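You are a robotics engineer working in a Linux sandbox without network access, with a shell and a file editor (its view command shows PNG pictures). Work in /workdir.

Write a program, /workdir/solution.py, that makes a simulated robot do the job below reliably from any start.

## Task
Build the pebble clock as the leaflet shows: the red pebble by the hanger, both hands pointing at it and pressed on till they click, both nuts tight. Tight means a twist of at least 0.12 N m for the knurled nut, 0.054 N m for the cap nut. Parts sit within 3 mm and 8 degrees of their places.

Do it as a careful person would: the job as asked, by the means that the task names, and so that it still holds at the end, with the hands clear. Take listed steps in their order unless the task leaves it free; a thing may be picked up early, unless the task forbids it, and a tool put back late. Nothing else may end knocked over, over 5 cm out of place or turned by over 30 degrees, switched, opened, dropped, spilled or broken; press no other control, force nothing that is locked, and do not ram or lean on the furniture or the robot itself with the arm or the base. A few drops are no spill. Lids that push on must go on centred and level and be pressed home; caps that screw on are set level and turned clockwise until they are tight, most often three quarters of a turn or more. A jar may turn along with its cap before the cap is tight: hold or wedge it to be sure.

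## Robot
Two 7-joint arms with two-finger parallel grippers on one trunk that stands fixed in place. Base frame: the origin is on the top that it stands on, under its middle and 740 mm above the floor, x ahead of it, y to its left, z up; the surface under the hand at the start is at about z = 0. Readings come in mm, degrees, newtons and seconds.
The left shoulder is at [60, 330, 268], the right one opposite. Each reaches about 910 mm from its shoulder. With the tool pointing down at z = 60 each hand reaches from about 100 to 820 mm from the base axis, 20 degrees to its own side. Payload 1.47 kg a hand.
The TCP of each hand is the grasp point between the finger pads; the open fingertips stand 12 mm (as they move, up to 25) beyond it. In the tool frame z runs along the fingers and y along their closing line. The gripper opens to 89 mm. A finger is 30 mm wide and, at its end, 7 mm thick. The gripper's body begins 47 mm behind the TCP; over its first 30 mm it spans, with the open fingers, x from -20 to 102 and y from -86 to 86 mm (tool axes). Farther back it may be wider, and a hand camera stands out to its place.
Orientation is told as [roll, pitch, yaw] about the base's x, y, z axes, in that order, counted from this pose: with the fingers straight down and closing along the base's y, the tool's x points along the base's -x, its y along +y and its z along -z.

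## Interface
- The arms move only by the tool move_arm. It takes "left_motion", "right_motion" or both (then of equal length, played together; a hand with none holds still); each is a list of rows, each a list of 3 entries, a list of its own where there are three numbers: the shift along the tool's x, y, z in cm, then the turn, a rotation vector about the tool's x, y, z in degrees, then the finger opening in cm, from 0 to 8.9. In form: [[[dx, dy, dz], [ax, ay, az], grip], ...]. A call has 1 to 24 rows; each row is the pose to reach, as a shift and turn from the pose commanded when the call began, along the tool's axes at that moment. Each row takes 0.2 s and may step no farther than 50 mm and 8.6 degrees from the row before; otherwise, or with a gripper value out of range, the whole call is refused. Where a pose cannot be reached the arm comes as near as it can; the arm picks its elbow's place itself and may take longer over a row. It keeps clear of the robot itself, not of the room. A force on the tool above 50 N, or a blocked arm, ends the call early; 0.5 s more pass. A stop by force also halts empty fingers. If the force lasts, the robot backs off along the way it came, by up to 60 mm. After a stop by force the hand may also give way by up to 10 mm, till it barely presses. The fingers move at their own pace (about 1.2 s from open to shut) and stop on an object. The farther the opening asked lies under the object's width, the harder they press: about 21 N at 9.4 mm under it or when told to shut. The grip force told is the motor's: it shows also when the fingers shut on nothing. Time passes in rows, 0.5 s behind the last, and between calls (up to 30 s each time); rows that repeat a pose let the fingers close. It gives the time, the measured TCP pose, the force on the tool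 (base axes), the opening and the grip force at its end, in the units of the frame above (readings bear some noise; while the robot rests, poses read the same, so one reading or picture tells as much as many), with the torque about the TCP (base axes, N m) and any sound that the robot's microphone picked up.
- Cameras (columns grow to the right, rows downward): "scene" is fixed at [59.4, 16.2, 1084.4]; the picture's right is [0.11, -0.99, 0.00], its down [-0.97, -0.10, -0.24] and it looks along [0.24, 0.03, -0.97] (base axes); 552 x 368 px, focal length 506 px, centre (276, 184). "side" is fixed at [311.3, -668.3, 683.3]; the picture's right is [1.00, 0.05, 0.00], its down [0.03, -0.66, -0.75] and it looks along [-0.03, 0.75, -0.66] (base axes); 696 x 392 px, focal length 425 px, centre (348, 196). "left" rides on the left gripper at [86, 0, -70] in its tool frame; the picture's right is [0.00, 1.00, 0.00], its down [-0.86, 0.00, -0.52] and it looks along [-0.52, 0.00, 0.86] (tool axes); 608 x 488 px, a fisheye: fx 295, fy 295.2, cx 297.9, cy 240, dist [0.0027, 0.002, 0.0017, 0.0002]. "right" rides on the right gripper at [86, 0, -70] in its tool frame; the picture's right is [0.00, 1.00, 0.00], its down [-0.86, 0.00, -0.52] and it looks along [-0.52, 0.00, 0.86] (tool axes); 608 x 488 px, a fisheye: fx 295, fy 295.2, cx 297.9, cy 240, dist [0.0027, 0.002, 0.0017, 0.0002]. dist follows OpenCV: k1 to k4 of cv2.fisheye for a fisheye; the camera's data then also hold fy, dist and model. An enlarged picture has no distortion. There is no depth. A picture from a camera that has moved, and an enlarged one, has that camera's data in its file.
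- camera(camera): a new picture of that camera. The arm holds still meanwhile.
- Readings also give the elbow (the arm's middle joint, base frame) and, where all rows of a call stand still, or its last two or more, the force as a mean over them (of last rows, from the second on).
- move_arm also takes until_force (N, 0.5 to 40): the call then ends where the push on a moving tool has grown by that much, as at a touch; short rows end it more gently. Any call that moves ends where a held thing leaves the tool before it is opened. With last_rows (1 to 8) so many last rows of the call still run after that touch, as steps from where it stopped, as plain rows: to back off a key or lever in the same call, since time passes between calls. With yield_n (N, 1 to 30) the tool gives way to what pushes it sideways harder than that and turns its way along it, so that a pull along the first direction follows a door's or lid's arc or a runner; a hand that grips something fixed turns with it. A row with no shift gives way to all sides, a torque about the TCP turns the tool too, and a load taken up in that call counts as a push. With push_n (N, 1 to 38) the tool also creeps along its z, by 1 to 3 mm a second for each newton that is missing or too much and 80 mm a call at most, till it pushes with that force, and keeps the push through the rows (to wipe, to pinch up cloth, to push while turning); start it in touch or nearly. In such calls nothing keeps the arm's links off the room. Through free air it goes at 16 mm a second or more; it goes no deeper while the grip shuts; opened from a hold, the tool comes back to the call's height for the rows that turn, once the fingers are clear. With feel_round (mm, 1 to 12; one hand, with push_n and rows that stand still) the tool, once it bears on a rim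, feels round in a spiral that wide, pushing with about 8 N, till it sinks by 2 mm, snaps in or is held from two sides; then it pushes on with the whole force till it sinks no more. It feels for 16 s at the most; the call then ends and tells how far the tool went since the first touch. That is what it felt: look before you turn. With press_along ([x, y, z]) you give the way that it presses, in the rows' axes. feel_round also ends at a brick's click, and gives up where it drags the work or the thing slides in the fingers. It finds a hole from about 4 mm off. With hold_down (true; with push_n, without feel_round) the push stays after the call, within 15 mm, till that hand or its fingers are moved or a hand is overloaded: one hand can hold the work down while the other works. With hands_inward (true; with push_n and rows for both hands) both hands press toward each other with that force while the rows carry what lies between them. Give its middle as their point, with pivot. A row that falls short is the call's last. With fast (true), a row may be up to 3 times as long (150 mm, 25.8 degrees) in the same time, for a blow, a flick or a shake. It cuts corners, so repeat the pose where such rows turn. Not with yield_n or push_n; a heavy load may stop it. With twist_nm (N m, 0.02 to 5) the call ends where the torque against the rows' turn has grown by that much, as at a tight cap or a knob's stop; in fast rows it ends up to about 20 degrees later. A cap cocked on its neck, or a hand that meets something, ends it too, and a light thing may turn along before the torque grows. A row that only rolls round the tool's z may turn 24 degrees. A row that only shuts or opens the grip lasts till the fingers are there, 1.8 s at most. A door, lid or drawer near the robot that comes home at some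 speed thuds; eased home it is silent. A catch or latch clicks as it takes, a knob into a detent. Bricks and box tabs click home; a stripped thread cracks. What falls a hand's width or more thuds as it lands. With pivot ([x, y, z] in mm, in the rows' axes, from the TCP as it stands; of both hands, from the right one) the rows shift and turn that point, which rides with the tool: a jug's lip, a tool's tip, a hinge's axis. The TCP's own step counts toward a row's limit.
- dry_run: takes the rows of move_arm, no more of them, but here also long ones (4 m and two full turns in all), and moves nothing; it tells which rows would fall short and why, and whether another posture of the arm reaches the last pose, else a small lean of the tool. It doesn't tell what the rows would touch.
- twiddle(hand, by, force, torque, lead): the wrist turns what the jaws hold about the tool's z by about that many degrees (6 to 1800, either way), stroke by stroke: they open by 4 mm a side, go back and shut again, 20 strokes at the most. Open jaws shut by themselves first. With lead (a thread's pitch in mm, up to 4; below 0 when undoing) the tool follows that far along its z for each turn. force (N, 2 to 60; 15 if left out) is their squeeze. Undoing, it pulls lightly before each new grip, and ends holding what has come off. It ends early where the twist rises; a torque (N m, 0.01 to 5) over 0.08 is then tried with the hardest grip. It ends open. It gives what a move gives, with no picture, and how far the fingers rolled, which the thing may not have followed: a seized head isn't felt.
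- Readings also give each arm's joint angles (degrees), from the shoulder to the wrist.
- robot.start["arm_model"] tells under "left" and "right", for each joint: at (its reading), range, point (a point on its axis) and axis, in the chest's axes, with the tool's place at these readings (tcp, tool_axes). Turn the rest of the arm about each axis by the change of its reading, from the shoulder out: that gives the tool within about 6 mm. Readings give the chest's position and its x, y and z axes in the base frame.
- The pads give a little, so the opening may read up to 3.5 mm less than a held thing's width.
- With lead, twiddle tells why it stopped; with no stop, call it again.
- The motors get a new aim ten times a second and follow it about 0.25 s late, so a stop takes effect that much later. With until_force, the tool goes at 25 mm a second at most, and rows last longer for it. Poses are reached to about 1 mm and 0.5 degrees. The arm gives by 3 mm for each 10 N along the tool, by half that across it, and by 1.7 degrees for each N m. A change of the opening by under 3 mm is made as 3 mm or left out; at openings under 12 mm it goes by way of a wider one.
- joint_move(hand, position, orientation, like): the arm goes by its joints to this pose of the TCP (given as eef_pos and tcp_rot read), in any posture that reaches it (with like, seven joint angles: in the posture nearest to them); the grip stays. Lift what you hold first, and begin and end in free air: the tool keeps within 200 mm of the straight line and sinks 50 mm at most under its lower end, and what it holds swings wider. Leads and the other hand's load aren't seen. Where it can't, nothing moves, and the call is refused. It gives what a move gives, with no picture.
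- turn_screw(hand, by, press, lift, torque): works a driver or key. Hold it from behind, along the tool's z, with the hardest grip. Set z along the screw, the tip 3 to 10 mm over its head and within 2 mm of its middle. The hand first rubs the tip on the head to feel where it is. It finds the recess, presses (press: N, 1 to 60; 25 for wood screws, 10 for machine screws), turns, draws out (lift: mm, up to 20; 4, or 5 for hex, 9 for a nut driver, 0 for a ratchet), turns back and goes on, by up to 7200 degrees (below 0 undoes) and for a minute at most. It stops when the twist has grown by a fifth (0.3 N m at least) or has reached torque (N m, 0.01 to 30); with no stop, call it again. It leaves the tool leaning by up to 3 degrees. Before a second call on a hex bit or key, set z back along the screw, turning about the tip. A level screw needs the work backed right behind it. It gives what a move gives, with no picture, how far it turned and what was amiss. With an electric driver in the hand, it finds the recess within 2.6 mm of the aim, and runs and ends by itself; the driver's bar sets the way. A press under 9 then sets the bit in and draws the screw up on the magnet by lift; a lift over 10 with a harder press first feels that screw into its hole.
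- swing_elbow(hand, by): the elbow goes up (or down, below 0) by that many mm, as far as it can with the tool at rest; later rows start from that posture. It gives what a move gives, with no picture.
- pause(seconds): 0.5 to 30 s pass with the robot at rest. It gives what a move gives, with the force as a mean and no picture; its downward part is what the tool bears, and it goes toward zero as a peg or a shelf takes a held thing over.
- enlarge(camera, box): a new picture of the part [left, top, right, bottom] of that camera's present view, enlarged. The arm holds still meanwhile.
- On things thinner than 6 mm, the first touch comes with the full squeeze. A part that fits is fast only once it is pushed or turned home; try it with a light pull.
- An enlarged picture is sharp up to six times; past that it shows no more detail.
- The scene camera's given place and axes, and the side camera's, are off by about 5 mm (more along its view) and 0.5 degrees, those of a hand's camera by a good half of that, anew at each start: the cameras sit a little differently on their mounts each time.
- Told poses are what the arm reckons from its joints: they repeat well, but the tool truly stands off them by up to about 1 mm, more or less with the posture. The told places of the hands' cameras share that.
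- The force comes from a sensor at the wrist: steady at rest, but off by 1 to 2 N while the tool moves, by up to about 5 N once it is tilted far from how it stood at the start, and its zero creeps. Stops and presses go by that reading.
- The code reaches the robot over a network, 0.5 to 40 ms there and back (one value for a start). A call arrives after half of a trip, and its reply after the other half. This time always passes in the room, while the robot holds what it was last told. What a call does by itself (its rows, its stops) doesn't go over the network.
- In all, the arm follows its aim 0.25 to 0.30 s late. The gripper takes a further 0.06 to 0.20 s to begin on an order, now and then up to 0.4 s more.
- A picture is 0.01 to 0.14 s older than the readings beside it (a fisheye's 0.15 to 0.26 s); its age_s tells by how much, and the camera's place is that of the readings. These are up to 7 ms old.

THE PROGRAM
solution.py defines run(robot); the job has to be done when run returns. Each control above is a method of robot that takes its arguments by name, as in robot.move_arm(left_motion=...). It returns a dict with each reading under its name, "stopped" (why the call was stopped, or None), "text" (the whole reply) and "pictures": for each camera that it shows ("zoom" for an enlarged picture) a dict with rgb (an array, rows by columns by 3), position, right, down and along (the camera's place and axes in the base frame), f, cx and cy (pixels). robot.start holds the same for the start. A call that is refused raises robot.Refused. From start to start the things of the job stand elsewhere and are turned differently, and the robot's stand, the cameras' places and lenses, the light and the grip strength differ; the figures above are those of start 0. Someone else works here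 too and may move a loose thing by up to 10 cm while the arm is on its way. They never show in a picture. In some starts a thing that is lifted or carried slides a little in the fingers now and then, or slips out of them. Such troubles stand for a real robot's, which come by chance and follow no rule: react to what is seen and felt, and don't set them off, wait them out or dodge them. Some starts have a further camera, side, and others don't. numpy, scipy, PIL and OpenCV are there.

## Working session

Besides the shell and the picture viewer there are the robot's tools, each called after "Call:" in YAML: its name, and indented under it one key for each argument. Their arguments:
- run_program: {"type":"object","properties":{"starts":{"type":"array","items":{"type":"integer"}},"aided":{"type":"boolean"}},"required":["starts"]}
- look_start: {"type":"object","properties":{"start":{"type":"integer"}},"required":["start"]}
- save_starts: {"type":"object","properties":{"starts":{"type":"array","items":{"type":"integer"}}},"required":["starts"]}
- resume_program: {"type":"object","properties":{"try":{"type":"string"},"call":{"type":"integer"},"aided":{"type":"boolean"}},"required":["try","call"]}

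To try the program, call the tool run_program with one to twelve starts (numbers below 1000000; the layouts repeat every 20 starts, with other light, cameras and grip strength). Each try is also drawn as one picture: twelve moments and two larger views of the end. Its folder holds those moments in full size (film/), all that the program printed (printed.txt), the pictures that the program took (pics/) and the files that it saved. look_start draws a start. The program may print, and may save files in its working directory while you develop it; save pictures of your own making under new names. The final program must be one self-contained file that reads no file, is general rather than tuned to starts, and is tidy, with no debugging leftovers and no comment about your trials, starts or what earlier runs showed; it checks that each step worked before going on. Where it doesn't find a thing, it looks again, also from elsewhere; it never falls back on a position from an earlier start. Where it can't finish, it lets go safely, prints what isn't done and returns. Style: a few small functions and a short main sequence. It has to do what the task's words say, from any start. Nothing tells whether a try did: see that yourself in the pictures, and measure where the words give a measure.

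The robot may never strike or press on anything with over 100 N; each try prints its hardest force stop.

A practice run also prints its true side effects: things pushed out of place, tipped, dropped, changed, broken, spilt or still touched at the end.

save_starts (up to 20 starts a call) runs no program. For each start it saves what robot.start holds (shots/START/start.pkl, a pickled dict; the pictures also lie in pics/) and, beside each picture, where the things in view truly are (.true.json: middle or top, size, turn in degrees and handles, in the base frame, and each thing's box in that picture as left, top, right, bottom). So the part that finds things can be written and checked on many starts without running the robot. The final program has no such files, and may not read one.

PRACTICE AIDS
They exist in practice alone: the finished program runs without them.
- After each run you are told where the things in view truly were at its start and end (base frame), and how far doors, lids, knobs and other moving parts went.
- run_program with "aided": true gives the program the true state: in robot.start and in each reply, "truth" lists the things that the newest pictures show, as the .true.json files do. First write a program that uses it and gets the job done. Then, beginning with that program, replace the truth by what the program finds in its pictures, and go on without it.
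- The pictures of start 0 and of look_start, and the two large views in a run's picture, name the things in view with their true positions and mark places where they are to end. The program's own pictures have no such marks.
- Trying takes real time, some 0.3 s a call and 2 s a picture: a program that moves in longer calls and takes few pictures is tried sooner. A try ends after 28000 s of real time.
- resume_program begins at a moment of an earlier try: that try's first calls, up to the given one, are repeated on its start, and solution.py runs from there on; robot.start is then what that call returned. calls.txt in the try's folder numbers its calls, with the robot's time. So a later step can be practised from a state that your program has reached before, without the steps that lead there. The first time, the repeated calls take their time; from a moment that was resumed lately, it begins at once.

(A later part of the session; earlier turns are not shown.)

```bash
cd /workdir && cat mk.sh dev.py && cat src/a_base.py src/b_kit.py
```

```text
#!/bin/bash
# mk.sh            -> clean solution.py
# mk.sh dev [opts] -> with harness
cd /workdir
cat src/[a-g]_*.py > solution.py
if [ "$1" = dev ]; then printf '\nVERBOSE=False; ONLY=None; SKIP_GREY=False; DUMP=False\n%s\n' "$2" >> solution.py; cat dev.py >> solution.py; fi
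python3 -c "import ast;ast.parse(open('solution.py').read())" && wc -l solution.py


# ======================= development harness
import time, traceback, contextlib, pickle
_T0=time.time(); _S=dict(truth={},n=0,clock=0)
def _f(x,k=1): return np.round(np.asarray(x,float),k).tolist()
def _log(*a): print('%4d %5d'%(time.time()-_T0,_S['clock']),*a,flush=True)
def _part(q): return None if q is None else '%s %s t%.0f h%.0f'%(q.kind[:6],_f(q.p),q.tilt(),heading(q.R[:,0] if q.tilt()<5 or 'hand' in q.kind else q.R[:,2]))
def _true(q):
    T=_S.get('now') or []
    if q is None or not T: return ''
    c=q.p+q.R@({'hour hand':[15.4,0,0],'minute hand':[23.4,0,0]}.get(q.kind,[0,0,0]) if 'pebble' not in q.kind else [0,0,(SHAPES[q.kind][0][:,2].max()-19)/2])
    t=min(T,key=lambda t:dist(t['centre'],c))
    return '| true d%s t%s y%s'%(_f(c-t['centre']),t['tilt'],t['yaw']) if dist(t['centre'],c)<25 else '| true none'
def _wrap(owner,name,after=None,before=None):
    old=owner[name] if isinstance(owner,dict) else getattr(owner,name)
    def new(*a,**k):
        t=time.time()
        if before: before(*a,**k)
        r=old(*a,**k); _S['dt']=time.time()-t
        if after: after(r,*a,**k)
        return r
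    if isinstance(owner,dict): owner[name]=new
    else: setattr(owner,name,new)
def _call(r,arm,control,**k):
    _S['n']+=1; _S['clock']=r.get('clock',_S['clock'])
    if r.get('truth'): _S['now']=r['truth']
    if control=='enlarge': return
    if control=='swing_elbow': return
    if abs(arm.read('joint angles')[2])>80 or control=='joint_move': _log('   q #%d'%_S['n'],control,arm.name[0],_f(arm.read('joint angles'),0),_f(arm.pose()[0],0))
    o={a:(round(b,2) if isinstance(b,float) else b) for a,b in k.items() if 'motion' not in a and a not in('press_along','hand')}
    ex=[l[:90].replace('the force on the tool changed by as much as was asked','touch').split('; the comm')[0] for l in r['text'].split('\n') if not l.startswith(('left_','right_','chest','clock','left joints','right joints'))]
    rows=k.get(arm.name+'_motion',[])
    if o or ex or VERBOSE or (rows and rows[-1][2]!=_S.get('g') and len(rows)==1):
        _log('   #%d'%_S['n'],arm.name[0],len(rows),o,_f(arm.pose()[0]),_f(arm.read('tcp_rot'),0),'F',_f(arm.read('ft_force')),'g%.1f/%.0f'%(arm.gap(),arm.read('grip_force')),*ex)
    if rows: _S['g']=rows[-1][2]
def _look(v,arm,point,radius): _S.setdefault('views',[]).append(v); _S['views']=_S['views'][-8:]; v.n=_S['n']
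def _outline(r,view,colour,near,reach): view.mask,view.hid,view.planes=view.colour(colour),view.hidden,r
def _save(tag,views,parts):
    ims=[]
    for v in views:
        im=v.rgb[:,:,::-1].astype(np.uint8).copy()
        if hasattr(v,'hid'):
            im[v.hid]=im[v.hid]*.75+(40,0,0); cv2.drawContours(im,contours(v.mask&~v.hid),-1,(0,255,0),1)
        for q,c in zip(parts,((0,0,255),(255,255,0))):
            if q is not None:
                cv2.drawContours(im,contours(v.cover(q.pieces())),-1,c,1)
        ims.append(cv2.resize(im,(608,608)))
    if ims: cv2.imwrite('%04d_%s.jpg'%(_S['n'],tag.replace(' ','_')),np.hstack(ims),[1,85])
def _dump(tag,views,**more):
    D=[dict(rgb=cv2.imencode('.png',v.rgb.round().astype(np.uint8))[1],f=v.f,c=v.centre,p=v.p,A=v.A,pose=v.pose,gap=v.gap,white=v.arm.white,hid=getattr(v,'hid',None)) for v in views]
    pickle.dump((D,more),open('%04d_%s.pk'%(_S['n'],tag.replace(' ','_')),'wb'))
def _tab(t): return dict(dial=(*t.dial.p[:2],t.dial.yaw,t.dial.p[2]),blocks=t.blocks,posts=t.posts,parts=[(q.kind,q.p,q.R) for q in t.parts()])
def _pre_locate(s,colour,near): _S['views']=[]; _S['scores']=[]; _S['kinds']=s.table.lacking(colour)
def _locate(r,s,colour,near):
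    _log('locate',colour,_f(near,0),len(_S['views']),_S['views'] and _S['views'][0].arm.name[0],_S['scores'][-3:],'->',_part(r),_true(r),'%.0fs'%_S['dt']); _save('loc',_S['views'],[r])
    if DUMP or r is None or len(_S['views'])>3 or (r.tilt()>1): _dump('loc',_S['views'],colour=colour,near=near,truth=_S.get('now'),table=_tab(s.table),kinds=_S['kinds'])
def _inspect(r,s,arm,part,axes,give):
    v=_S['views'][-1]; q,sc=_S.pop('follow',(None,0))
    _log(' inspect #%d'%_S['n'],_part(part),'n',len(v.planes),'sc %.2f'%sc,'fill %.2f'%_S.pop('fill',-1),'OK' if r else 'NO',q and ('d',_f((q.p-part.p)@axes),_f(rotvec(q.R@part.R.T)@axes,0)),_true(q or part)); _save('ins',[v],[q,part])
    if r is None or DUMP: _dump('ins',[v],part=(part.kind,part.p,part.R),axes=axes,give=give,truth=_S.get('now'),table=_tab(s.table))
def _plan(p,arms,table,part,seats,noise):
    h=part.within(p.pick,p.grasp.R)
    _log('PLAN',_part(part),p.arm.name[0],'yaw %.0f lean %.0f roll %.0f'%(heading(p.grasp.R[:,1])-90,p.grasp.lean,np.degrees(np.arcsin(p.grasp.R[2,1]))),'off %.1f depth %.1f w %.1f'%(h.p[0],TIP-h.p[2],p.grasp.width),'->',p.seat and _f(p.seat[1:],0),_f(p.place,0),'yaw %.0f tip %.0f'%(heading(p.R[:,1])-90,angle(p.R[:,2],-UP)),'t%.0f short %.1f'%(h.moved(p.place,p.R).tilt(),p.short),'cost',_S.pop('costs',0),'%.1fs'%_S['dt'])
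def _dial(r,s,arm=None):
    d=s.table.dial; T=[t for t in _S.get('now') or [] if 'dial' in t['name']]
    _log(' dial',_f(d.p),'%.1f'%d.yaw,T and ('true',_f(np.array(T[0]['centre'])-14.5*spin(T[0]['yaw']+90)[:,0])[:2],T[0]['yaw']+90))
_G=globals()
_wrap(Arm,'call',_call); _wrap(Arm,'look',_look); _wrap(_G,'outline',_outline); _wrap(Scout,'locate',_locate,_pre_locate); _wrap(Scout,'inspect',_inspect)
_wrap(_G,'recognise',lambda r,kind,*a:_S['scores'].append((kind[:3],round(float(r[1]),2),round(float(r[2]),2))))
_wrap(_G,'follow',lambda r,*a:_S.update(follow=r)); _wrap(_G,'filled',lambda r,*a:_S.update(fill=r)); _wrap(_G,'plan_part',_plan)
_wrap(_G,'plan_move',lambda r,*a:_S.setdefault('costs',[]).append(round(float(r[0]),1)))
_wrap(Scout,'sight_dial',_dial,lambda s,arm:None); _wrap(Scout,'calibrate',lambda r,s,arm:(_log('cal',arm.name,_f(arm.mount,2),_f(arm.bias[2],2)),_dial(r,s)))
_wrap(Table,'strays',lambda r,t,views:(_log('strays',len(r),'loose',len(t.loose),'fitted',len(t.fitted)),_save('survey',views,[]),DUMP and _dump('survey',views,table=_tab(t),walls=cv2.imencode('.png',(t.wall_heights/2).astype(np.uint8))[1])))
_wrap(Table,'fit',lambda r,t,part,seat:_log('FITTED',_part(part),len(t.fitted)))
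_wrap(_G,'refine_dial',lambda r,d,views,*a,**k:r is None and (_save('nodial',views,[]),_dump('nodial',views,dial=(*d.p[:2],d.yaw,d.p[2]))))
_run=run
def run(robot):
    if ONLY:
        keep=[[s for s in step if ONLY(s)] for step in STEPS]
        Table.open_seats=lambda t:next(filter(None,([s for s in st if s not in t.fitted] for st in keep)),[])
    if SKIP_GREY:
        g=Scout.gather; Scout.gather=lambda s,strays:g(s,[x for x in strays if x[1][1]<190])
    with open('log.txt','w') as f, contextlib.redirect_stdout(f):
        try: _run(robot)
        except Exception: traceback.print_exc(file=f)
        _log('end')
    L=open('log.txt').read().split('\n')
    print('\n'.join([l[:150] for l in L if l.startswith(('Looking','Not done','The clock','Traceback'))]+L[-2:]))
"""Builds the pebble clock. Lengths are in mm, angles in degrees, all in the base frame."""
import functools
import heapq
import itertools
from types import SimpleNamespace

import cv2
import numpy as np
from scipy.linalg import block_diag
from scipy.ndimage import gaussian_filter1d
from scipy.optimize import least_squares
from scipy.spatial.transform import Rotation

UP = np.array([0., 0., 1.])
DOWN = np.diag([-1., 1., -1.])
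CAMERA = np.array([86.5, 0., -70.])     # the hand camera in the tool frame
TIP = 24.8                              # fingertips beyond the TCP at small openings
OPEN = 89.
FLOOR = 72.                             # the hands and their loads travel above this height


class Trouble(Exception):
    """A step did not go as planned; looking again and retrying may help."""


# ---------------------------------------------------------------- geometry

def unit(v):
    v = np.asarray(v, float)
    return v / np.maximum(np.linalg.norm(v, axis=-1, keepdims=True), 1e-9)


def dist(a, b):
    return np.linalg.norm(np.subtract(a, b), axis=-1)


def rot(vector):
    return cv2.Rodrigues(np.radians(np.asarray(vector, float)))[0]


def rotvec(R):
    return Rotation.from_matrix(R).as_rotvec(degrees=True)


def spin(angle):
    return rot(UP * angle)


def tool(yaw, lean=0):
    """A tool orientation; a lean above 0 lifts the camera's side."""
    return spin(yaw) @ rot([0, lean, 0]) @ DOWN


def upright(R):
    """The nearest orientation with its z axis straight up."""
    return rot(unit(np.cross(R[:, 2], UP) + [1e-7, 0, 0]) * angle(R[:, 2], UP)) @ R


def heading(v):
    return np.degrees(np.arctan2(v[1], v[0]))


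def angle(a, b):
    return np.degrees(np.arccos(np.clip((unit(a) * unit(b)).sum(-1), -1, 1)))


def wrap(a):
    return (a + 180) % 360 - 180


def grid(*axes):
    return np.array(list(itertools.product(*axes)), float)


def circle(radius, z, n=24):
    a = np.arange(n) * 2 * np.pi / n
    return np.c_[radius * np.cos(a), radius * np.sin(a), np.full(n, z)]


def cheapest(options, *stages, limit=np.inf):
    """Best-first search over (cost, option) pairs; each stage refines an option at added cost."""
    order, heap = itertools.count(), []

    def push(base, stage, pairs):
        for cost, option in pairs:
            if base + cost < limit:
                heapq.heappush(heap, (base + cost, next(order), stage, option))

    push(0, 0, options)
    while heap:
        cost, _, stage, option = heapq.heappop(heap)
        if stage == len(stages):
            return cost, option
        push(cost, stage + 1, stages[stage](*option))
    return np.inf, None

# ---------------------------------------------------------------- the kit

FACE, FRAME, INNER, OUTER, RING = 34., 42., 99., 120., 68.   # the dial's heights and half widths
SHAFT, PEG, WALL = 66.5, 10., 285.

# The stones' radii in tenths of a mm, along a spiral of 160 directions from top to peg.
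RED_STONE = """
    100 99 102 103 98 106 103 104 107 100 111 109 101 112 106 114 112 101 118 114 106 116 110
    123 117 100 124 115 118 114 105 130 119 105 123 118 128 117 101 130 116 117 118 110 137 124
    104 127 118 130 115 102 134 120 117 123 120 138 121 103 123 117 130 116 108 139 128 116 122
    124 134 116 104 124 123 129 120 119 141 125 112 118 124 130 115 111 131 132 128 120 129 134
    120 113 120 131 126 117 121 140 134 126 119 133 124 118 118 129 139 126 116 127 131 127 125
    122 136 120 116 121 135 137 127 117 126 122 121 123 127 135 121 116 120 127 126 123 120 124
    118 116 117 118 118 113 113 113 111 110 108 107 105 104 103 101 100 98 97 96 95 94"""
BLACK_STONE = """
    90 93 91 93 95 91 97 96 95 99 94 102 101 95 104 101 102 104 97 108 107 102 109 104 110 108
    102 109 110 110 111 107 113 110 111 114 111 113 111 113 112 109 115 112 113 120 111 119 114
    112 116 109 121 119 107 120 116 113 119 112 126 119 110 118 109 119 128 111 123 120 116 117
    109 128 128 110 121 111 118 122 115 127 128 117 115 107 128 135 115 123 116 122 115 111 130
    141 121 116 108 127 126 119 124 126 127 112 108 130 143 124 119 114 124 117 114 123 136 129
    113 110 124 131 120 119 124 122 114 113 122 133 124 117 118 119 123 116 118 123 119 116 115
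    117 117 114 113 114 112 110 108 107 105 104 103 101 100 98 97 96 95 94"""
GREY_STONE = """
    72 72 75 73 74 76 73 77 74 76 80 75 78 77 76 83 78 80 82 77 83 78 81 89 81 84 81 80 91 82 86
    90 83 86 79 85 99 87 85 86 86 92 83 88 97 89 85 83 90 104 88 87 90 93 88 85 92 103 90 86 88
    99 100 90 93 96 96 87 91 102 112 89 90 93 106 96 93 102 104 93 91 96 114 114 91 99 101 102
    96 99 115 116 93 98 102 112 109 98 114 112 99 103 105 123 125 96 111 112 106 110 105 126 127
    100 114 109 117 123 105 124 120 105 115 109 128 132 108 122 112 115 120 113 126 126 113 118
    111 122 121 117 118 116 114 113 111 113 112 110 108 107 105 104 103 101 100 98 97 96 95 94"""


def cylinder(radius, low, high):
    return np.vstack([circle(radius, z) for z in (low, (low + high) / 2, high)])


def pebble(radii):
    k = np.arange(160) + .5
    z, a = 1 - k / 80, k * np.pi * (3 - 5 ** .5)
    spiral = np.c_[np.sqrt(1 - z * z)[:, None] * np.c_[np.cos(a), np.sin(a)], z]
    return [spiral * np.array(radii.split(), float)[:, None] / 10, cylinder(3, -14, -9), cylinder(3, -19, -14)]


def clock_hand(length, widest, half):
    xs = np.r_[np.linspace(6, widest, int(widest / 7))[:-1], np.linspace(widest, length, 3)]
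    cuts = [grid([x], (-y, y), (-4.5, -2.8)) for x, y in zip(xs, np.interp(xs, (4, widest, length), (2.9, half, 0)))]
    return [cylinder(7.5, -4.5, 4.5)] + [np.vstack(ends) for ends in zip(cuts, cuts[1:])]


# Each part is a list of convex pieces. The first is gripped; z is up and x along the blade.
SHAPES = {
    'red pebble': pebble(RED_STONE),
    'black pebble': pebble(BLACK_STONE),
    'grey pebble': pebble(GREY_STONE),
    'hour hand': clock_hand(38.3, 23.5, 5.4),
    'minute hand': clock_hand(54.3, 34, 4.1),
    'knurled nut': [cylinder(10.1, -4.3, 4.3)],
    'cap nut': [np.vstack([cylinder(6.9, -4.6, 5), circle(6.2, 6.8), circle(3, 7.8)])],
}
COLOURS = {'red pebble': 'red', 'black pebble': 'dark', 'grey pebble': 'dark', 'hour hand': 'dark',
           'minute hand': 'red', 'knurled nut': 'brass', 'cap nut': 'brass'}

# How parts of a kind go on. seat: height of the part's origin when it is home; entry: how far above
# that it first meets its hole or the shaft; home: how far above that it slides freely; reach: how
# far below the origin the fingers may go; slack: how far above its seat it may be let go.
PEBBLE = SimpleNamespace(seat=43., entry=10., home=6., reach=7.3, slack=5.)
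FITS = {
    'knurled nut': SimpleNamespace(seat=38., entry=32.5, home=10., reach=2., slack=0, pitch=1.25, torque=.2),
    'red pebble': PEBBLE, 'black pebble': PEBBLE, 'grey pebble': PEBBLE,
    'hour hand': SimpleNamespace(seat=47.5, entry=23.5, home=3.5, reach=3.3, slack=0),
    'minute hand': SimpleNamespace(seat=57.3, entry=13.7, home=3.5, reach=3.3, slack=0),
    'cap nut': SimpleNamespace(seat=66.5, entry=4.7, home=6., reach=1.6, slack=0, pitch=.7, torque=.09),
}
MARKS = ['red pebble'] + ['grey pebble' if hour % 3 else 'black pebble' for hour in range(1, 12)]
HOLES = circle(RING, 0, 12) * [1, -1, 1]

# The leaflet's steps, each a list of seats: a kind of part and its place in the dial's frame.
STEPS = [[('knurled nut', 0., 0.)], [(kind, x, y) for kind, (x, y, _) in zip(MARKS, HOLES)],
         [('hour hand', 0., 0.)], [('minute hand', 0., 0.)], [('cap nut', 0., 0.)]]


class Part:
    def __init__(self, kind, p, R):
        self.kind, self.p, self.R = kind, np.array(p, float), R

    def pieces(self):
        return [piece @ self.R.T + self.p for piece in SHAPES[self.kind]]

    def visible(self):
        """Its pieces that have its colour, in its own frame."""
        return SHAPES[self.kind][:1 if 'pebble' in self.kind else None]

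    def points(self):
        return np.vstack(self.pieces())

    def tilt(self):
        return angle(self.R[:, 2], UP)

    def moved(self, p, R):
        """This part as seen from outside a frame at (p, R) in which it is now given."""
        return Part(self.kind, p + R @ self.p, R @ self.R)

    def within(self, p, R):
        return self.moved(-R.T @ p, R.T)


def gripper_boxes(gap):
    """Boxes (x, y and z limits in the tool frame) around the two fingers and the rest of the hand."""
    g = gap / 2
    tip = TIP - max(0, gap - 40) ** 2 / 190
    fingers = [box for s in (-1, 1) for box in (
        ((-15.5, 15.5), (s * g, s * (g + 7)), (tip - 40, tip)),
        ((-9, 9), (s * g, s * (g + 13.5)), (tip - 45, tip - 9)))]
    body = [((-14, 14), (-g - 30, g + 30), (-50, tip - 45)), ((-20, 20), (-g - 50, g + 50), (-75, -38)),
            ((-40, 40), (-52, 52), (-130, -53)), ((38, 103), (-22, 22), (-105, -60)),
            ((-62, -30), (-28, 28), (-125, -78)), ((-50, 50), (-50, 50), (-290, -130))]
    return fingers + body


def surface(box, step):
    points = grid(*(np.linspace(a, b, int(abs(b - a) / step) + 2) for a, b in box))
    return points[(points[..., None] == np.array(box)).any((1, 2))]


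@functools.cache
def gripper_points(shut, opened):
    """Points on the fingers as they move between two openings, and on the rest of the hand."""
    boxes = gripper_boxes(opened)
    fingers = np.vstack([surface(box, 5) for box in boxes[:4] + gripper_boxes(shut)[0:4:2]])
    return fingers, np.vstack([surface(box, 16) for box in boxes[4:]])
```

```bash
cd /workdir && cat src/c_see.py src/d_table.py
```

```text
# ---------------------------------------------------------------- pictures

CORNER, SIZE = np.array([-80., -700.]), (840, 1400)    # maps have 1 mm cells: x down, y across


def disc(diameter):
    return cv2.getStructuringElement(cv2.MORPH_ELLIPSE, (int(diameter) | 1,) * 2)


def morph(mask, how, diameter):
    return cv2.morphologyEx(mask.astype(np.uint8), how, disc(diameter)) > 0


def contours(mask):
    found = cv2.findContours(mask.astype(np.uint8), cv2.RETR_EXTERNAL, cv2.CHAIN_APPROX_NONE)[0]
    return sorted(found, key=cv2.contourArea, reverse=True)


def fill(shape, outlines):
    mask = np.zeros(shape, np.uint8)
    for points in outlines:
        hull = cv2.convexHull(np.round(np.clip(points, -3e4, 3e4) * 8).astype(np.int32))
        cv2.fillConvexPoly(mask, hull, 1, shift=3)
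    return mask > 0


def cells(points):
    return (np.asarray(points)[..., :2] - CORNER)[..., ::-1]


def lookup(image, uv):
    u, v = np.moveaxis(np.rint(uv).astype(np.int32), -1, 0)
    return image[np.clip(v, 0, image.shape[0] - 1), np.clip(u, 0, image.shape[1] - 1)]


def sample(image, uv):
    return cv2.remap(image, uv.astype(np.float32), None, cv2.INTER_LINEAR, borderMode=cv2.BORDER_REPLICATE)


class View:
    """An enlarged picture of a hand camera, with that camera's calibration applied."""

    def __init__(self, picture, arm):
        self.arm, self.pose, self.gap = arm, arm.pose(), arm.gap()
        self.rgb = cv2.GaussianBlur(picture['rgb'].astype(np.float32), (0, 0), 1.)
        self.shape, self.f = self.rgb.shape[:2], picture['f']
        self.centre = np.array([picture['cx'], picture['cy']])
        u, _, v = np.linalg.svd(np.array([picture[k] for k in ('right', 'down', 'along')]).T)
        self.told = np.array(picture['position']), u @ v
        self.hidden = self.correct(arm.mount, arm.bias).fingers()

    def correct(self, mount, bias):
        p, A = self.told
        self.p, self.A = p + A @ mount[:3] + bias, A @ rot(mount[3:])
        return self

    def px(self, points):
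        d = (np.asarray(points, float) - self.p) @ self.A
        return d[..., :2] / np.maximum(d[..., 2:], 1) * self.f + self.centre

    def ray(self, uv):
        d = (np.asarray(uv, float) - self.centre) / self.f
        return unit(np.concatenate([d, np.ones_like(d[..., :1])], -1) @ self.A.T)

    def on(self, uv, z):
        d = self.ray(uv)
        return self.p + d * ((z - self.p[2]) / d[..., 2:])

    def scale(self, point):
        return self.f / dist(self.p, point)

    def shows(self, points):
        uv = self.px(points)
        return ((uv >= 0) & (uv < self.shape[::-1])).all(-1)

    def cover(self, solids):
        """The pixels covered by these convex solids."""
        return fill(self.shape, [self.px(s) for s in solids])

    def fingers(self):
        p, R = self.pose
        return self.cover([grid(*box) @ R.T + p for box in gripper_boxes(self.gap)[:4]])

    def flat(self, image, z):
        """The image as a map of the level plane at height z."""
        corners = np.float32([[0, 0], [0, 400], [400, 400], [400, 0]])
        H = cv2.getPerspectiveTransform(corners, np.float32(cells(self.on(corners, z))))
        return cv2.warpPerspective(image.astype(np.float32), H, SIZE[::-1])

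    def colour(self, name, strict=False):
        """The pixels of one material, told by their colour against the dial's white."""
        r, g, b = np.moveaxis(np.log(self.rgb / self.arm.white + .03), -1, 0)
        warm, green, light = r - b, g - (r + b) / 2, (r + g + b) / 3
        plain = (green > -.09) & (green < .13)
        blue, wood = warm < -.35, plain & (warm > .1) & (warm < .4)
        if name == 'dark':
            blend = morph(blue, cv2.MORPH_DILATE, 7) & morph(wood, cv2.MORPH_DILATE, 7)
            grey = ~blue & ~blend & (((warm < -.065) & (light < -.2)) | ((warm < .1) & (light < -.7)))
            sunk = cv2.morphologyEx(light, cv2.MORPH_BLACKHAT, np.ones((int(30 * self.f / self.p[2]),) * 2))
            shaded = (sunk > .7) & (light < -1.2) & (warm > -.25)
            return plain & (grey | ((warm < .1) & (light < -1.65)) if strict else grey | shaded)
        return {'blue': blue, 'wood': wood,
                'red': (green < -.09) & (warm > .15), 'brass': (green > .13) & (warm > 0)}[name]


# ---------------------------------------------------------------- fitting a part to its outlines

TURNS = np.vstack([[spin(a) for a in range(0, 360, 1)], Rotation.random(1500, random_state=0).as_matrix()])
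SHIFTS = np.random.default_rng(0).normal(0, 1, (len(TURNS), 3)) * [3, 3, 5]


def outline(view, colour, near, reach):
    """The edges of the patch of this colour near a point."""
    scale, spot = view.scale(near), tuple(map(float, view.px(near)))
    mask = morph(morph(view.colour(colour) & ~view.hidden, cv2.MORPH_OPEN, .6 * scale), cv2.MORPH_CLOSE, 1.6 * scale)
    blobs = [(cv2.pointPolygonTest(c, spot, True) / scale, cv2.contourArea(c) / scale ** 2, c) for c in contours(mask)[:8]]
    blobs = sorted((b for b in blobs if b[0] > -reach and b[1] > 12), key=lambda b: -min(b[0], 0) - b[1] ** .5)
    rays = edges(view, [c for _, _, c in blobs], scale, .7)
    return rays[dist(rays @ np.r_[near, 1], 0) < 42]


def edges(view, borders, scale, search):
    """The edges found within some mm of the first border. Each is a ray, given as the plane that
    grazes the part there and the plane across that (normal and offset)."""
    if not borders:
        return np.zeros((0, 2, 4))
    c, every = borders[0][:, 0].astype(float), max(2, int(.9 * scale))
    c, along = c[::every], unit(gaussian_filter1d(c, 1.1 * scale, 0, order=1, mode='wrap'))[::every]
    out, steps = np.c_[-along[:, 1], along[:, 0]], np.arange(-search - .2, search + .25, .1) * scale
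    profile = sample(np.sqrt(view.rgb), c[:, None] + out[:, None] * steps[:, None])
    contrast = dist(profile[:, 4:], profile[:, :-4])
    c = c + out * steps[2:-2][contrast.argmax(1), None]
    beyond = c + out * scale
    good = (contrast.max(1) > .45) & ~lookup(view.hidden, beyond) & ((beyond > 0) & (beyond < view.shape[::-1])).all(1)
    grazing = unit(np.cross(view.ray(c), view.ray(c + along)))
    normals = np.stack([grazing, np.cross(grazing, view.ray(c))], 1)[good]
    return np.concatenate([normals, -normals @ view.p[:, None]], -1)


def misfit(pieces, rays, p, R):
    """For each pose and ray: the gap to the nearest piece, how far aside that touches, and its lever."""
    normals, across = (np.float32(rays[:, k, :3] @ R) for k in (0, 1))
    tops = np.stack([piece[(normals @ np.float32(piece.T)).argmax(-1)] for piece in pieces])
    gaps, aside = ((tops * n).sum(-1) + p @ rays[:, k, :3].T + rays[:, k, 3] for k, n in enumerate((normals, across)))
    aside = np.maximum(abs(aside) - 7, 0)
    nearest = (gaps ** 2 + aside ** 2).argmin(0), *np.indices(gaps.shape[1:])
    return gaps[nearest], aside[nearest], tops[nearest] @ R.transpose(0, 2, 1)


def settle(pieces, sides, p, R, widths, firm=0):
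    """Robust Gauss-Newton steps for many poses at once, and how well they then fit (0 to 1).

    sides holds the rays of each view, which may all be shifted a little. firm (6 x 6) holds the
    poses near their start."""
    rays, shifts = np.vstack(sides), block_diag(*(side[:, 0, :3] for side in sides))
    n, hold = rays[:, 0, :3], block_diag(np.zeros((6, 6)) + firm, np.eye(3 * len(sides)) * 4)
    damping, total = np.diag([.1] * 3 + [.002] * (len(hold) - 3)), np.zeros((len(p), len(hold), 1))
    fixed = [np.broadcast_to(a, (len(p), *a.shape)) for a in (n, shifts)]
    for width in widths:
        gaps, aside, levers = misfit(pieces, rays, p, R)
        gaps = gaps + total[:, 6:, 0] @ shifts.T
        agree = 1 / (1 + (gaps ** 2 + aside ** 2) / width ** 2)
        J = np.concatenate([fixed[0], np.cross(levers, n) * np.pi / 180, fixed[1]], -1)
        JW = (J * agree[..., None] ** 2).transpose(0, 2, 1)
        step = -np.linalg.solve(JW @ J + hold + damping, JW @ gaps[..., None] + hold @ total)
        total += step
        p, R = p + step[:, :3, 0], Rotation.from_rotvec(step[:, 3:6, 0], degrees=True).as_matrix() @ R
    return p, R, agree.mean(1)


def polish(part, views, firm=0):
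    """The part fitted to the edges along its own silhouettes, and how well it fits."""
    p, R = part.p, part.R
    for search in (1.6, .9):
        solids = [piece @ R.T + p for piece in part.visible()]
        sides = [edges(v, contours(v.cover(solids) & ~v.hidden), v.scale(p), search) for v in views]
        if sum(map(len, sides)) < 10:
            return part, 0
        (p,), (R,), (score,) = settle(part.visible(), sides, p[None], R[None], (.8, .5, .3, .3, .3), firm)
    part = Part(part.kind, p, R)
    return part, score * (np.median([filled(view, part) for view in views]) > .72)


def stiffness(axes, give):
    """A hold on a pose that may be off by so much along and about the axes."""
    frame = np.kron(np.eye(2), axes)
    return frame @ np.diag(.5 / np.square(give)) @ frame.T


def recognise(kind, views, sides, near):
    """Such a part posed to explain the views, and how well it fits their edges and their patches."""
    pieces, rays = Part(kind, UP, DOWN).visible(), np.vstack(sides)
    middle = least_squares(lambda x: rays.reshape(-1, 4) @ np.r_[x, 1], near, loss='cauchy', f_scale=15).x
    p, R = middle + SHIFTS - TURNS @ np.mean([piece.mean(0) for piece in pieces], 0), TURNS
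    for every, widths, keep in ((len(rays) // 70 + 1, (5, 3, 2, 1.2, .8), 120), (2, (1.5, 1, .6, .4, .3), 10), (1, (.3,) * 6, 1)):
        p, R, scores = settle(pieces, [side[::every] for side in sides], p, R, widths)
        best = np.argsort(-scores * (1 + .05 * (R[:, 2, 2] > .98)))[:keep]
        p, R = p[best], R[best]
    flip = kind == 'knurled nut' and R[0, 2, 2] < 0
    part, score = polish(Part(kind, p[0], R[0] @ DOWN if flip else R[0]), views)
    if part.tilt() < (4.5 if 'hand' in kind else 14):
        part, score = polish(Part(kind, part.p, upright(part.R)), views, stiffness(np.eye(3), (9, 9, 9, .01, .01, 9)))
    return part, score, scores.max()


def follow(part, view, firm):
    """The part near its expected pose as one view shows it, and how well it fits."""
    rays = outline(view, COLOURS[part.kind], part.p, 8)
    if len(rays) < 10:
        return part, 0
    p, R, _ = settle(part.visible(), [rays], part.p[None], part.R[None], (5, 3, 2, 1.2, .8, .5, .4), firm)
    return polish(Part(part.kind, p[0], R[0]), [view], firm)


def filled(view, part):
    """The share of the part's visible silhouette that has the part's colour."""
    inside = view.cover([piece @ part.R.T + part.p for piece in part.visible()]) & ~view.hidden
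    mask = morph(view.colour(COLOURS[part.kind]), cv2.MORPH_CLOSE, 3 * view.scale(part.p))
    return (mask & inside).sum() / max(inside.sum(), 1)


# ---------------------------------------------------------------- the table

class Dial:
    """The dial's pose; its x axis points to the hanger."""

    def __init__(self, x, y, yaw, z=0.):
        self.p, self.yaw, self.R = np.array([x, y, z]), yaw, spin(yaw)

    def at(self, points):
        return np.asarray(points, float) @ self.R.T + self.p

    def holes(self):
        return self.at(HOLES + UP * FACE)

    def seat(self, kind, x, y):
        return self.at([x, y, FITS[kind].seat])

    def solids(self):
        """The four sides of the frame, then the hanger."""
        side = grid((INNER, OUTER), (-OUTER, OUTER), (FACE, FRAME))
        hanger = grid((OUTER, 150), (-14, 14), (30, FRAME))
        return [self.at(side @ spin(a).T) for a in (0, 90, 180, 270)] + [self.at(hanger)]

    def body(self):
        return self.at(grid((-OUTER, OUTER), (-OUTER, OUTER), (21, FRAME)))


def find_dial(views):
    """The dial's rough pose up to quarter turns: a light square within a dark frame."""
    seen = sum(v.flat(~v.hidden, 38) for v in views)
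    light = sum(v.flat(np.log(v.rgb[..., 1] + 5) * ~v.hidden, 38) for v in views) / np.maximum(seen, 1e-3)
    light = cv2.resize(np.where(seen > .5, light, np.median(light[seen > .5])), None, fx=.5, fy=.5)
    best = (0,)
    for yaw in range(0, 90, 3):
        square = [fill((181, 181), [(grid((-h, h), (-h, h), [0]) @ spin(yaw).T)[:, 1::-1] / 2 + 90])
                  for h in (84, 96, 103, 116)]
        inner, frame = square[1] & ~square[0], square[3] & ~square[2]
        match = cv2.filter2D(light, -1, inner / inner.sum() - frame / frame.sum())
        best = max(best, (match.max(), *(np.array(np.unravel_index(match.argmax(), match.shape)) * 2 + CORNER), yaw))
    if best[0] < .7:
        raise Trouble('the dial is not in view')
    return Dial(*best[1:])


def refine_dial(dial, views, reach=9):
    """The dial's exact pose from the inner edges of its frame, or None if they are not there."""
    steps, rows = np.arange(-reach, reach, .25), []
    for view, side in itertools.product(views, (0, 90, 180, 270)):
        R = dial.R @ spin(side)
        z = FRAME if (view.p - dial.p) @ R[:, 0] > INNER else FACE
        along = np.arange(-84, 85, 4.)
        scan = grid(along, INNER + steps, [z])[:, [1, 0, 2]].reshape(len(along), -1, 3) @ R.T + dial.p
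        profile = sample(view.rgb[..., 1] / view.arm.white[1], view.px(scan))
        fall = -gaussian_filter1d(profile, 4, order=1)
        good = (fall.max(1) > .012) & view.shows(scan).all(1) & ~lookup(view.hidden, view.px(scan)).any(1)
        rays = (scan[:, 0] - view.p) @ R
        rows += [(*R[:2, 0], -np.radians(s), -ray[0] / ray[2], steps[k])
                 for s, ray, k in zip(along[good], rays[good], fall.argmax(1)[good])]
    rows = np.array(rows).reshape(-1, 5)
    if len(rows) < 25:
        return None
    fit = least_squares(lambda x: np.r_[rows[:, :4] @ x - rows[:, 4], x[3] + dial.p[2]], np.zeros(4),
                        loss='cauchy', f_scale=.4)
    agree = rows[abs(fit.fun[:-1]) < .9, :2]
    if np.linalg.eigvalsh(agree.T @ agree)[0] < 8 or len(agree) < .55 * len(rows):
        return None
    return Dial(*(dial.p[:2] + fit.x[:2]), dial.yaw + fit.x[2], dial.p[2] + fit.x[3])


def turn_to_hanger(dial, views):
    brass = np.max([v.flat(v.colour('brass'), 38) for v in views], 0)
    choices = [Dial(*dial.p[:2], dial.yaw + a) for a in (0, 90, 180, 270)]
    shares = [lookup(brass, cells(d.at(circle(9, 0) + [136, 0, 0]))).mean() for d in choices]
    if max(shares) < .4:
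        raise Trouble('the hanger is not in view')
    return choices[np.argmax(shares)]


def find_mats(views):
    """The two blue mats with their racks, and the nuts' posts, as lists of solids."""
    seen = sum(v.flat(~v.hidden, 8) for v in views)
    blue = sum(v.flat(v.colour('blue') & ~v.hidden, 8) for v in views) / np.maximum(seen, .5) > .55
    blocks, posts = [], []
    for c in contours(morph(blue, cv2.MORPH_OPEN, 9)):
        (u, v), (a, b), turn = cv2.minAreaRect(c)
        if cv2.contourArea(c) < 18000:
            break
        p, R = np.r_[CORNER + (v, u), 0], spin((45 - turn) % 90 - 45)
        if max(a, b) < 205:
            shapes = [grid((-h, h), (-h, h), (0, z)) for h, z in ((90, 8), (80, 20))]
        else:
            shapes = [grid((-115, 115), (-95, 95), (0, 8)), grid((10, 110), (-55, 55), (0, 20))]
            posts += [(cylinder(r, 8, z) + [-30, y, 0]) @ R.T + p
                      for y, r, z in ((22, 7, 14), (22, 3, 19), (-30, 6, 14), (-30, 3, 19))]
        blocks += [s @ R.T + p for s in shapes]
    return blocks, posts


def largest(mask):
    labels = cv2.connectedComponents(np.uint8(mask))[1]
    return labels == np.bincount(labels[mask]).argmax()


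def find_walls(views, known):
    """Safe heights for unseen places and large unknown things; the largest is the leaflet, leaning back."""
    bare = np.max([v.flat(morph(v.colour('wood'), cv2.MORPH_OPEN, 7), 0) for v in views], 0) > .5
    bare = morph(bare, cv2.MORPH_OPEN, 7) | fill(SIZE, [cells(s) for s in known])
    walls = morph(morph(~largest(bare), cv2.MORPH_CLOSE, 9), cv2.MORPH_OPEN, 45)
    leaflet = largest(walls)
    heights = np.where(leaflet, 25 + 3.5 * leaflet.cumsum(0), 45 + cv2.distanceTransform(np.uint8(walls), cv2.DIST_L2, 3))
    return np.float32(np.minimum(heights, WALL) * walls)


def raise_to(heights, solids):
    for solid in sorted(solids, key=lambda s: s[:, 2].max()):
        inside = fill(SIZE, [cells(solid)])
        heights[inside] = np.maximum(heights[inside], solid[:, 2].max())
    return heights


STAND = [grid((-80, 77), (-29, 29), (0, 108)), cylinder(57, 0, 70) - [8, 0, 0], cylinder(35, 0, 900) - [10, 0, 0],
         *(cylinder(r, 0, z) + [60, y, 0] for y in (-330, 330) for r, z in ((66, 20), (58, WALL)))]


class Table:
    """What is known of the things on the table."""

    def __init__(self):
        self.dial, self.blocks, self.posts = None, [], []
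        self.wall_heights = np.full(SIZE, WALL, np.float32)
        self.loose, self.fitted = [], {}        # fitted: by seat, in the dial's frame

    def parts(self, but=None):
        fitted = [part.moved(self.dial.p, self.dial.R) for part in self.fitted.values()]
        return [part for part in self.loose if part is not but] + fitted

    def open_seats(self):
        """The free seats of the first step that is not done."""
        return next(filter(None, ([seat for seat in step if seat not in self.fitted] for step in STEPS)), [])

    def lacking(self, colour):
        """The kinds of this colour of which not all parts are known."""
        wanted, known = [seat[0] for step in STEPS for seat in step], [part.kind for part in self.parts()]
        return [kind for kind in SHAPES if COLOURS[kind] == colour and known.count(kind) < wanted.count(kind)]

    def sits_on(self, part, seat):
        """Whether the part is in its hole or on the shaft, though perhaps not yet home."""
        home = self.dial.seat(*seat)
        aimed = 'hand' not in part.kind or abs(wrap(heading(part.R[:, 0]) - self.dial.yaw)) < 5
        return (part.kind == seat[0] and aimed and dist(part.p[:2], home[:2]) < 2.5 and part.tilt() < 12
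                and -2.5 < part.p[2] - home[2] < FITS[part.kind].home + 1.5)

    def fit(self, part, seat):
        self.fitted[seat] = part.within(self.dial.p, self.dial.R)

    def forget_missing(self, views):
        """Drops the parts that these views do not show in their places."""
        def seen(part):
            shares = [filled(view, part) for view in views if view.shows(part.p)]
            return max(shares, default=1) > .7

        self.loose = [part for part in self.loose if seen(part)]
        self.fitted = {seat: part for seat, part in self.fitted.items()
                       if 'pebble' not in part.kind or seen(part.moved(self.dial.p, self.dial.R))}

    def clutter(self, but=None):
        """The solids that can hide a part or be mistaken for it."""
        if self.dial is None:
            return []
        shaft = [self.dial.at(cylinder(4.5, FACE, z)) for z in (FRAME, SHAFT)]
        return self.dial.solids() + shaft + STAND[:2] + [s for part in self.parts(but) for s in part.pieces()]

    def ground(self):
        face = [self.dial.at(grid((-INNER, INNER), (-INNER, INNER), [FACE]))] if self.dial else []
        return raise_to(np.zeros(SIZE, np.float32), self.blocks + face)

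    def heights(self, but=None, more=()):
        heights = np.maximum(self.ground(), self.wall_heights)
        return raise_to(heights, self.clutter(but) + self.posts + STAND + list(more))

    def screen(self, view, near):
        """Hides the pixels in which a part near this point cannot be told from other things."""
        solids = [s for s in self.clutter() if dist(s[:, :2], near[:2]).min() < 260]
        solids += [s for s in self.posts if dist(s.mean(0)[:2], near[:2]) > 7]
        if near[2] < FACE - 8:
            solids.append(self.dial.body())
        view.hidden = morph(view.cover(solids) | view.hidden, cv2.MORPH_DILATE, 2.4 * view.scale(near))
        return view

    def map(self, views):
        self.blocks, self.posts = find_mats(views)
        near_stand = grid((-80, 110), (-420, 420), [0])
        self.wall_heights = find_walls(views, self.blocks + [self.dial.body(), near_stand])

    def strays(self, views):
        """Colour and rough place of the part-sized blobs that nothing known explains, best seen first."""
        ground, walls, found = self.ground(), morph(self.wall_heights > 0, cv2.MORPH_ERODE, 11), []
        holes = [circle(4, 0) + hole for hole in self.dial.holes()]
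        for view in views:
            scale = view.f / view.p[2]
            known = morph(view.cover(self.clutter() + holes + STAND) | view.hidden, cv2.MORPH_DILATE, 6 * scale)
            bare = view.colour('wood') | view.colour('blue') | view.cover([self.dial.body()])
            for colour in ('brass', 'red', 'dark'):
                mask = morph(view.colour(colour, strict=True) & ~known, cv2.MORPH_OPEN, 2.5 * scale)
                for c in contours(morph(mask, cv2.MORPH_CLOSE, 3 * scale)):
                    middle, z = c[:, 0].mean(0), FACE + 8
                    for _ in range(2):
                        z = lookup(ground, cells(view.on(middle, z))) + 9
                    p, rim = view.on(middle, z), contours(morph(fill(view.shape, [c]), cv2.MORPH_DILATE, 10 * scale))[0]
                    area = cv2.contourArea(np.float32(view.on(c[:, 0], z)[:, :2]))
                    free = lookup(bare, rim).mean()
                    if 85 < area < 1700 and free > .7 and 20 < p[0] < 620 and not lookup(walls, cells(p)):
                        found.append((angle(view.p - p, UP) - min(area, 250) / 8 - 60 * free, colour, p))
        return [(colour, p) for _, colour, p in sorted(found, key=lambda f: f[0])]
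```

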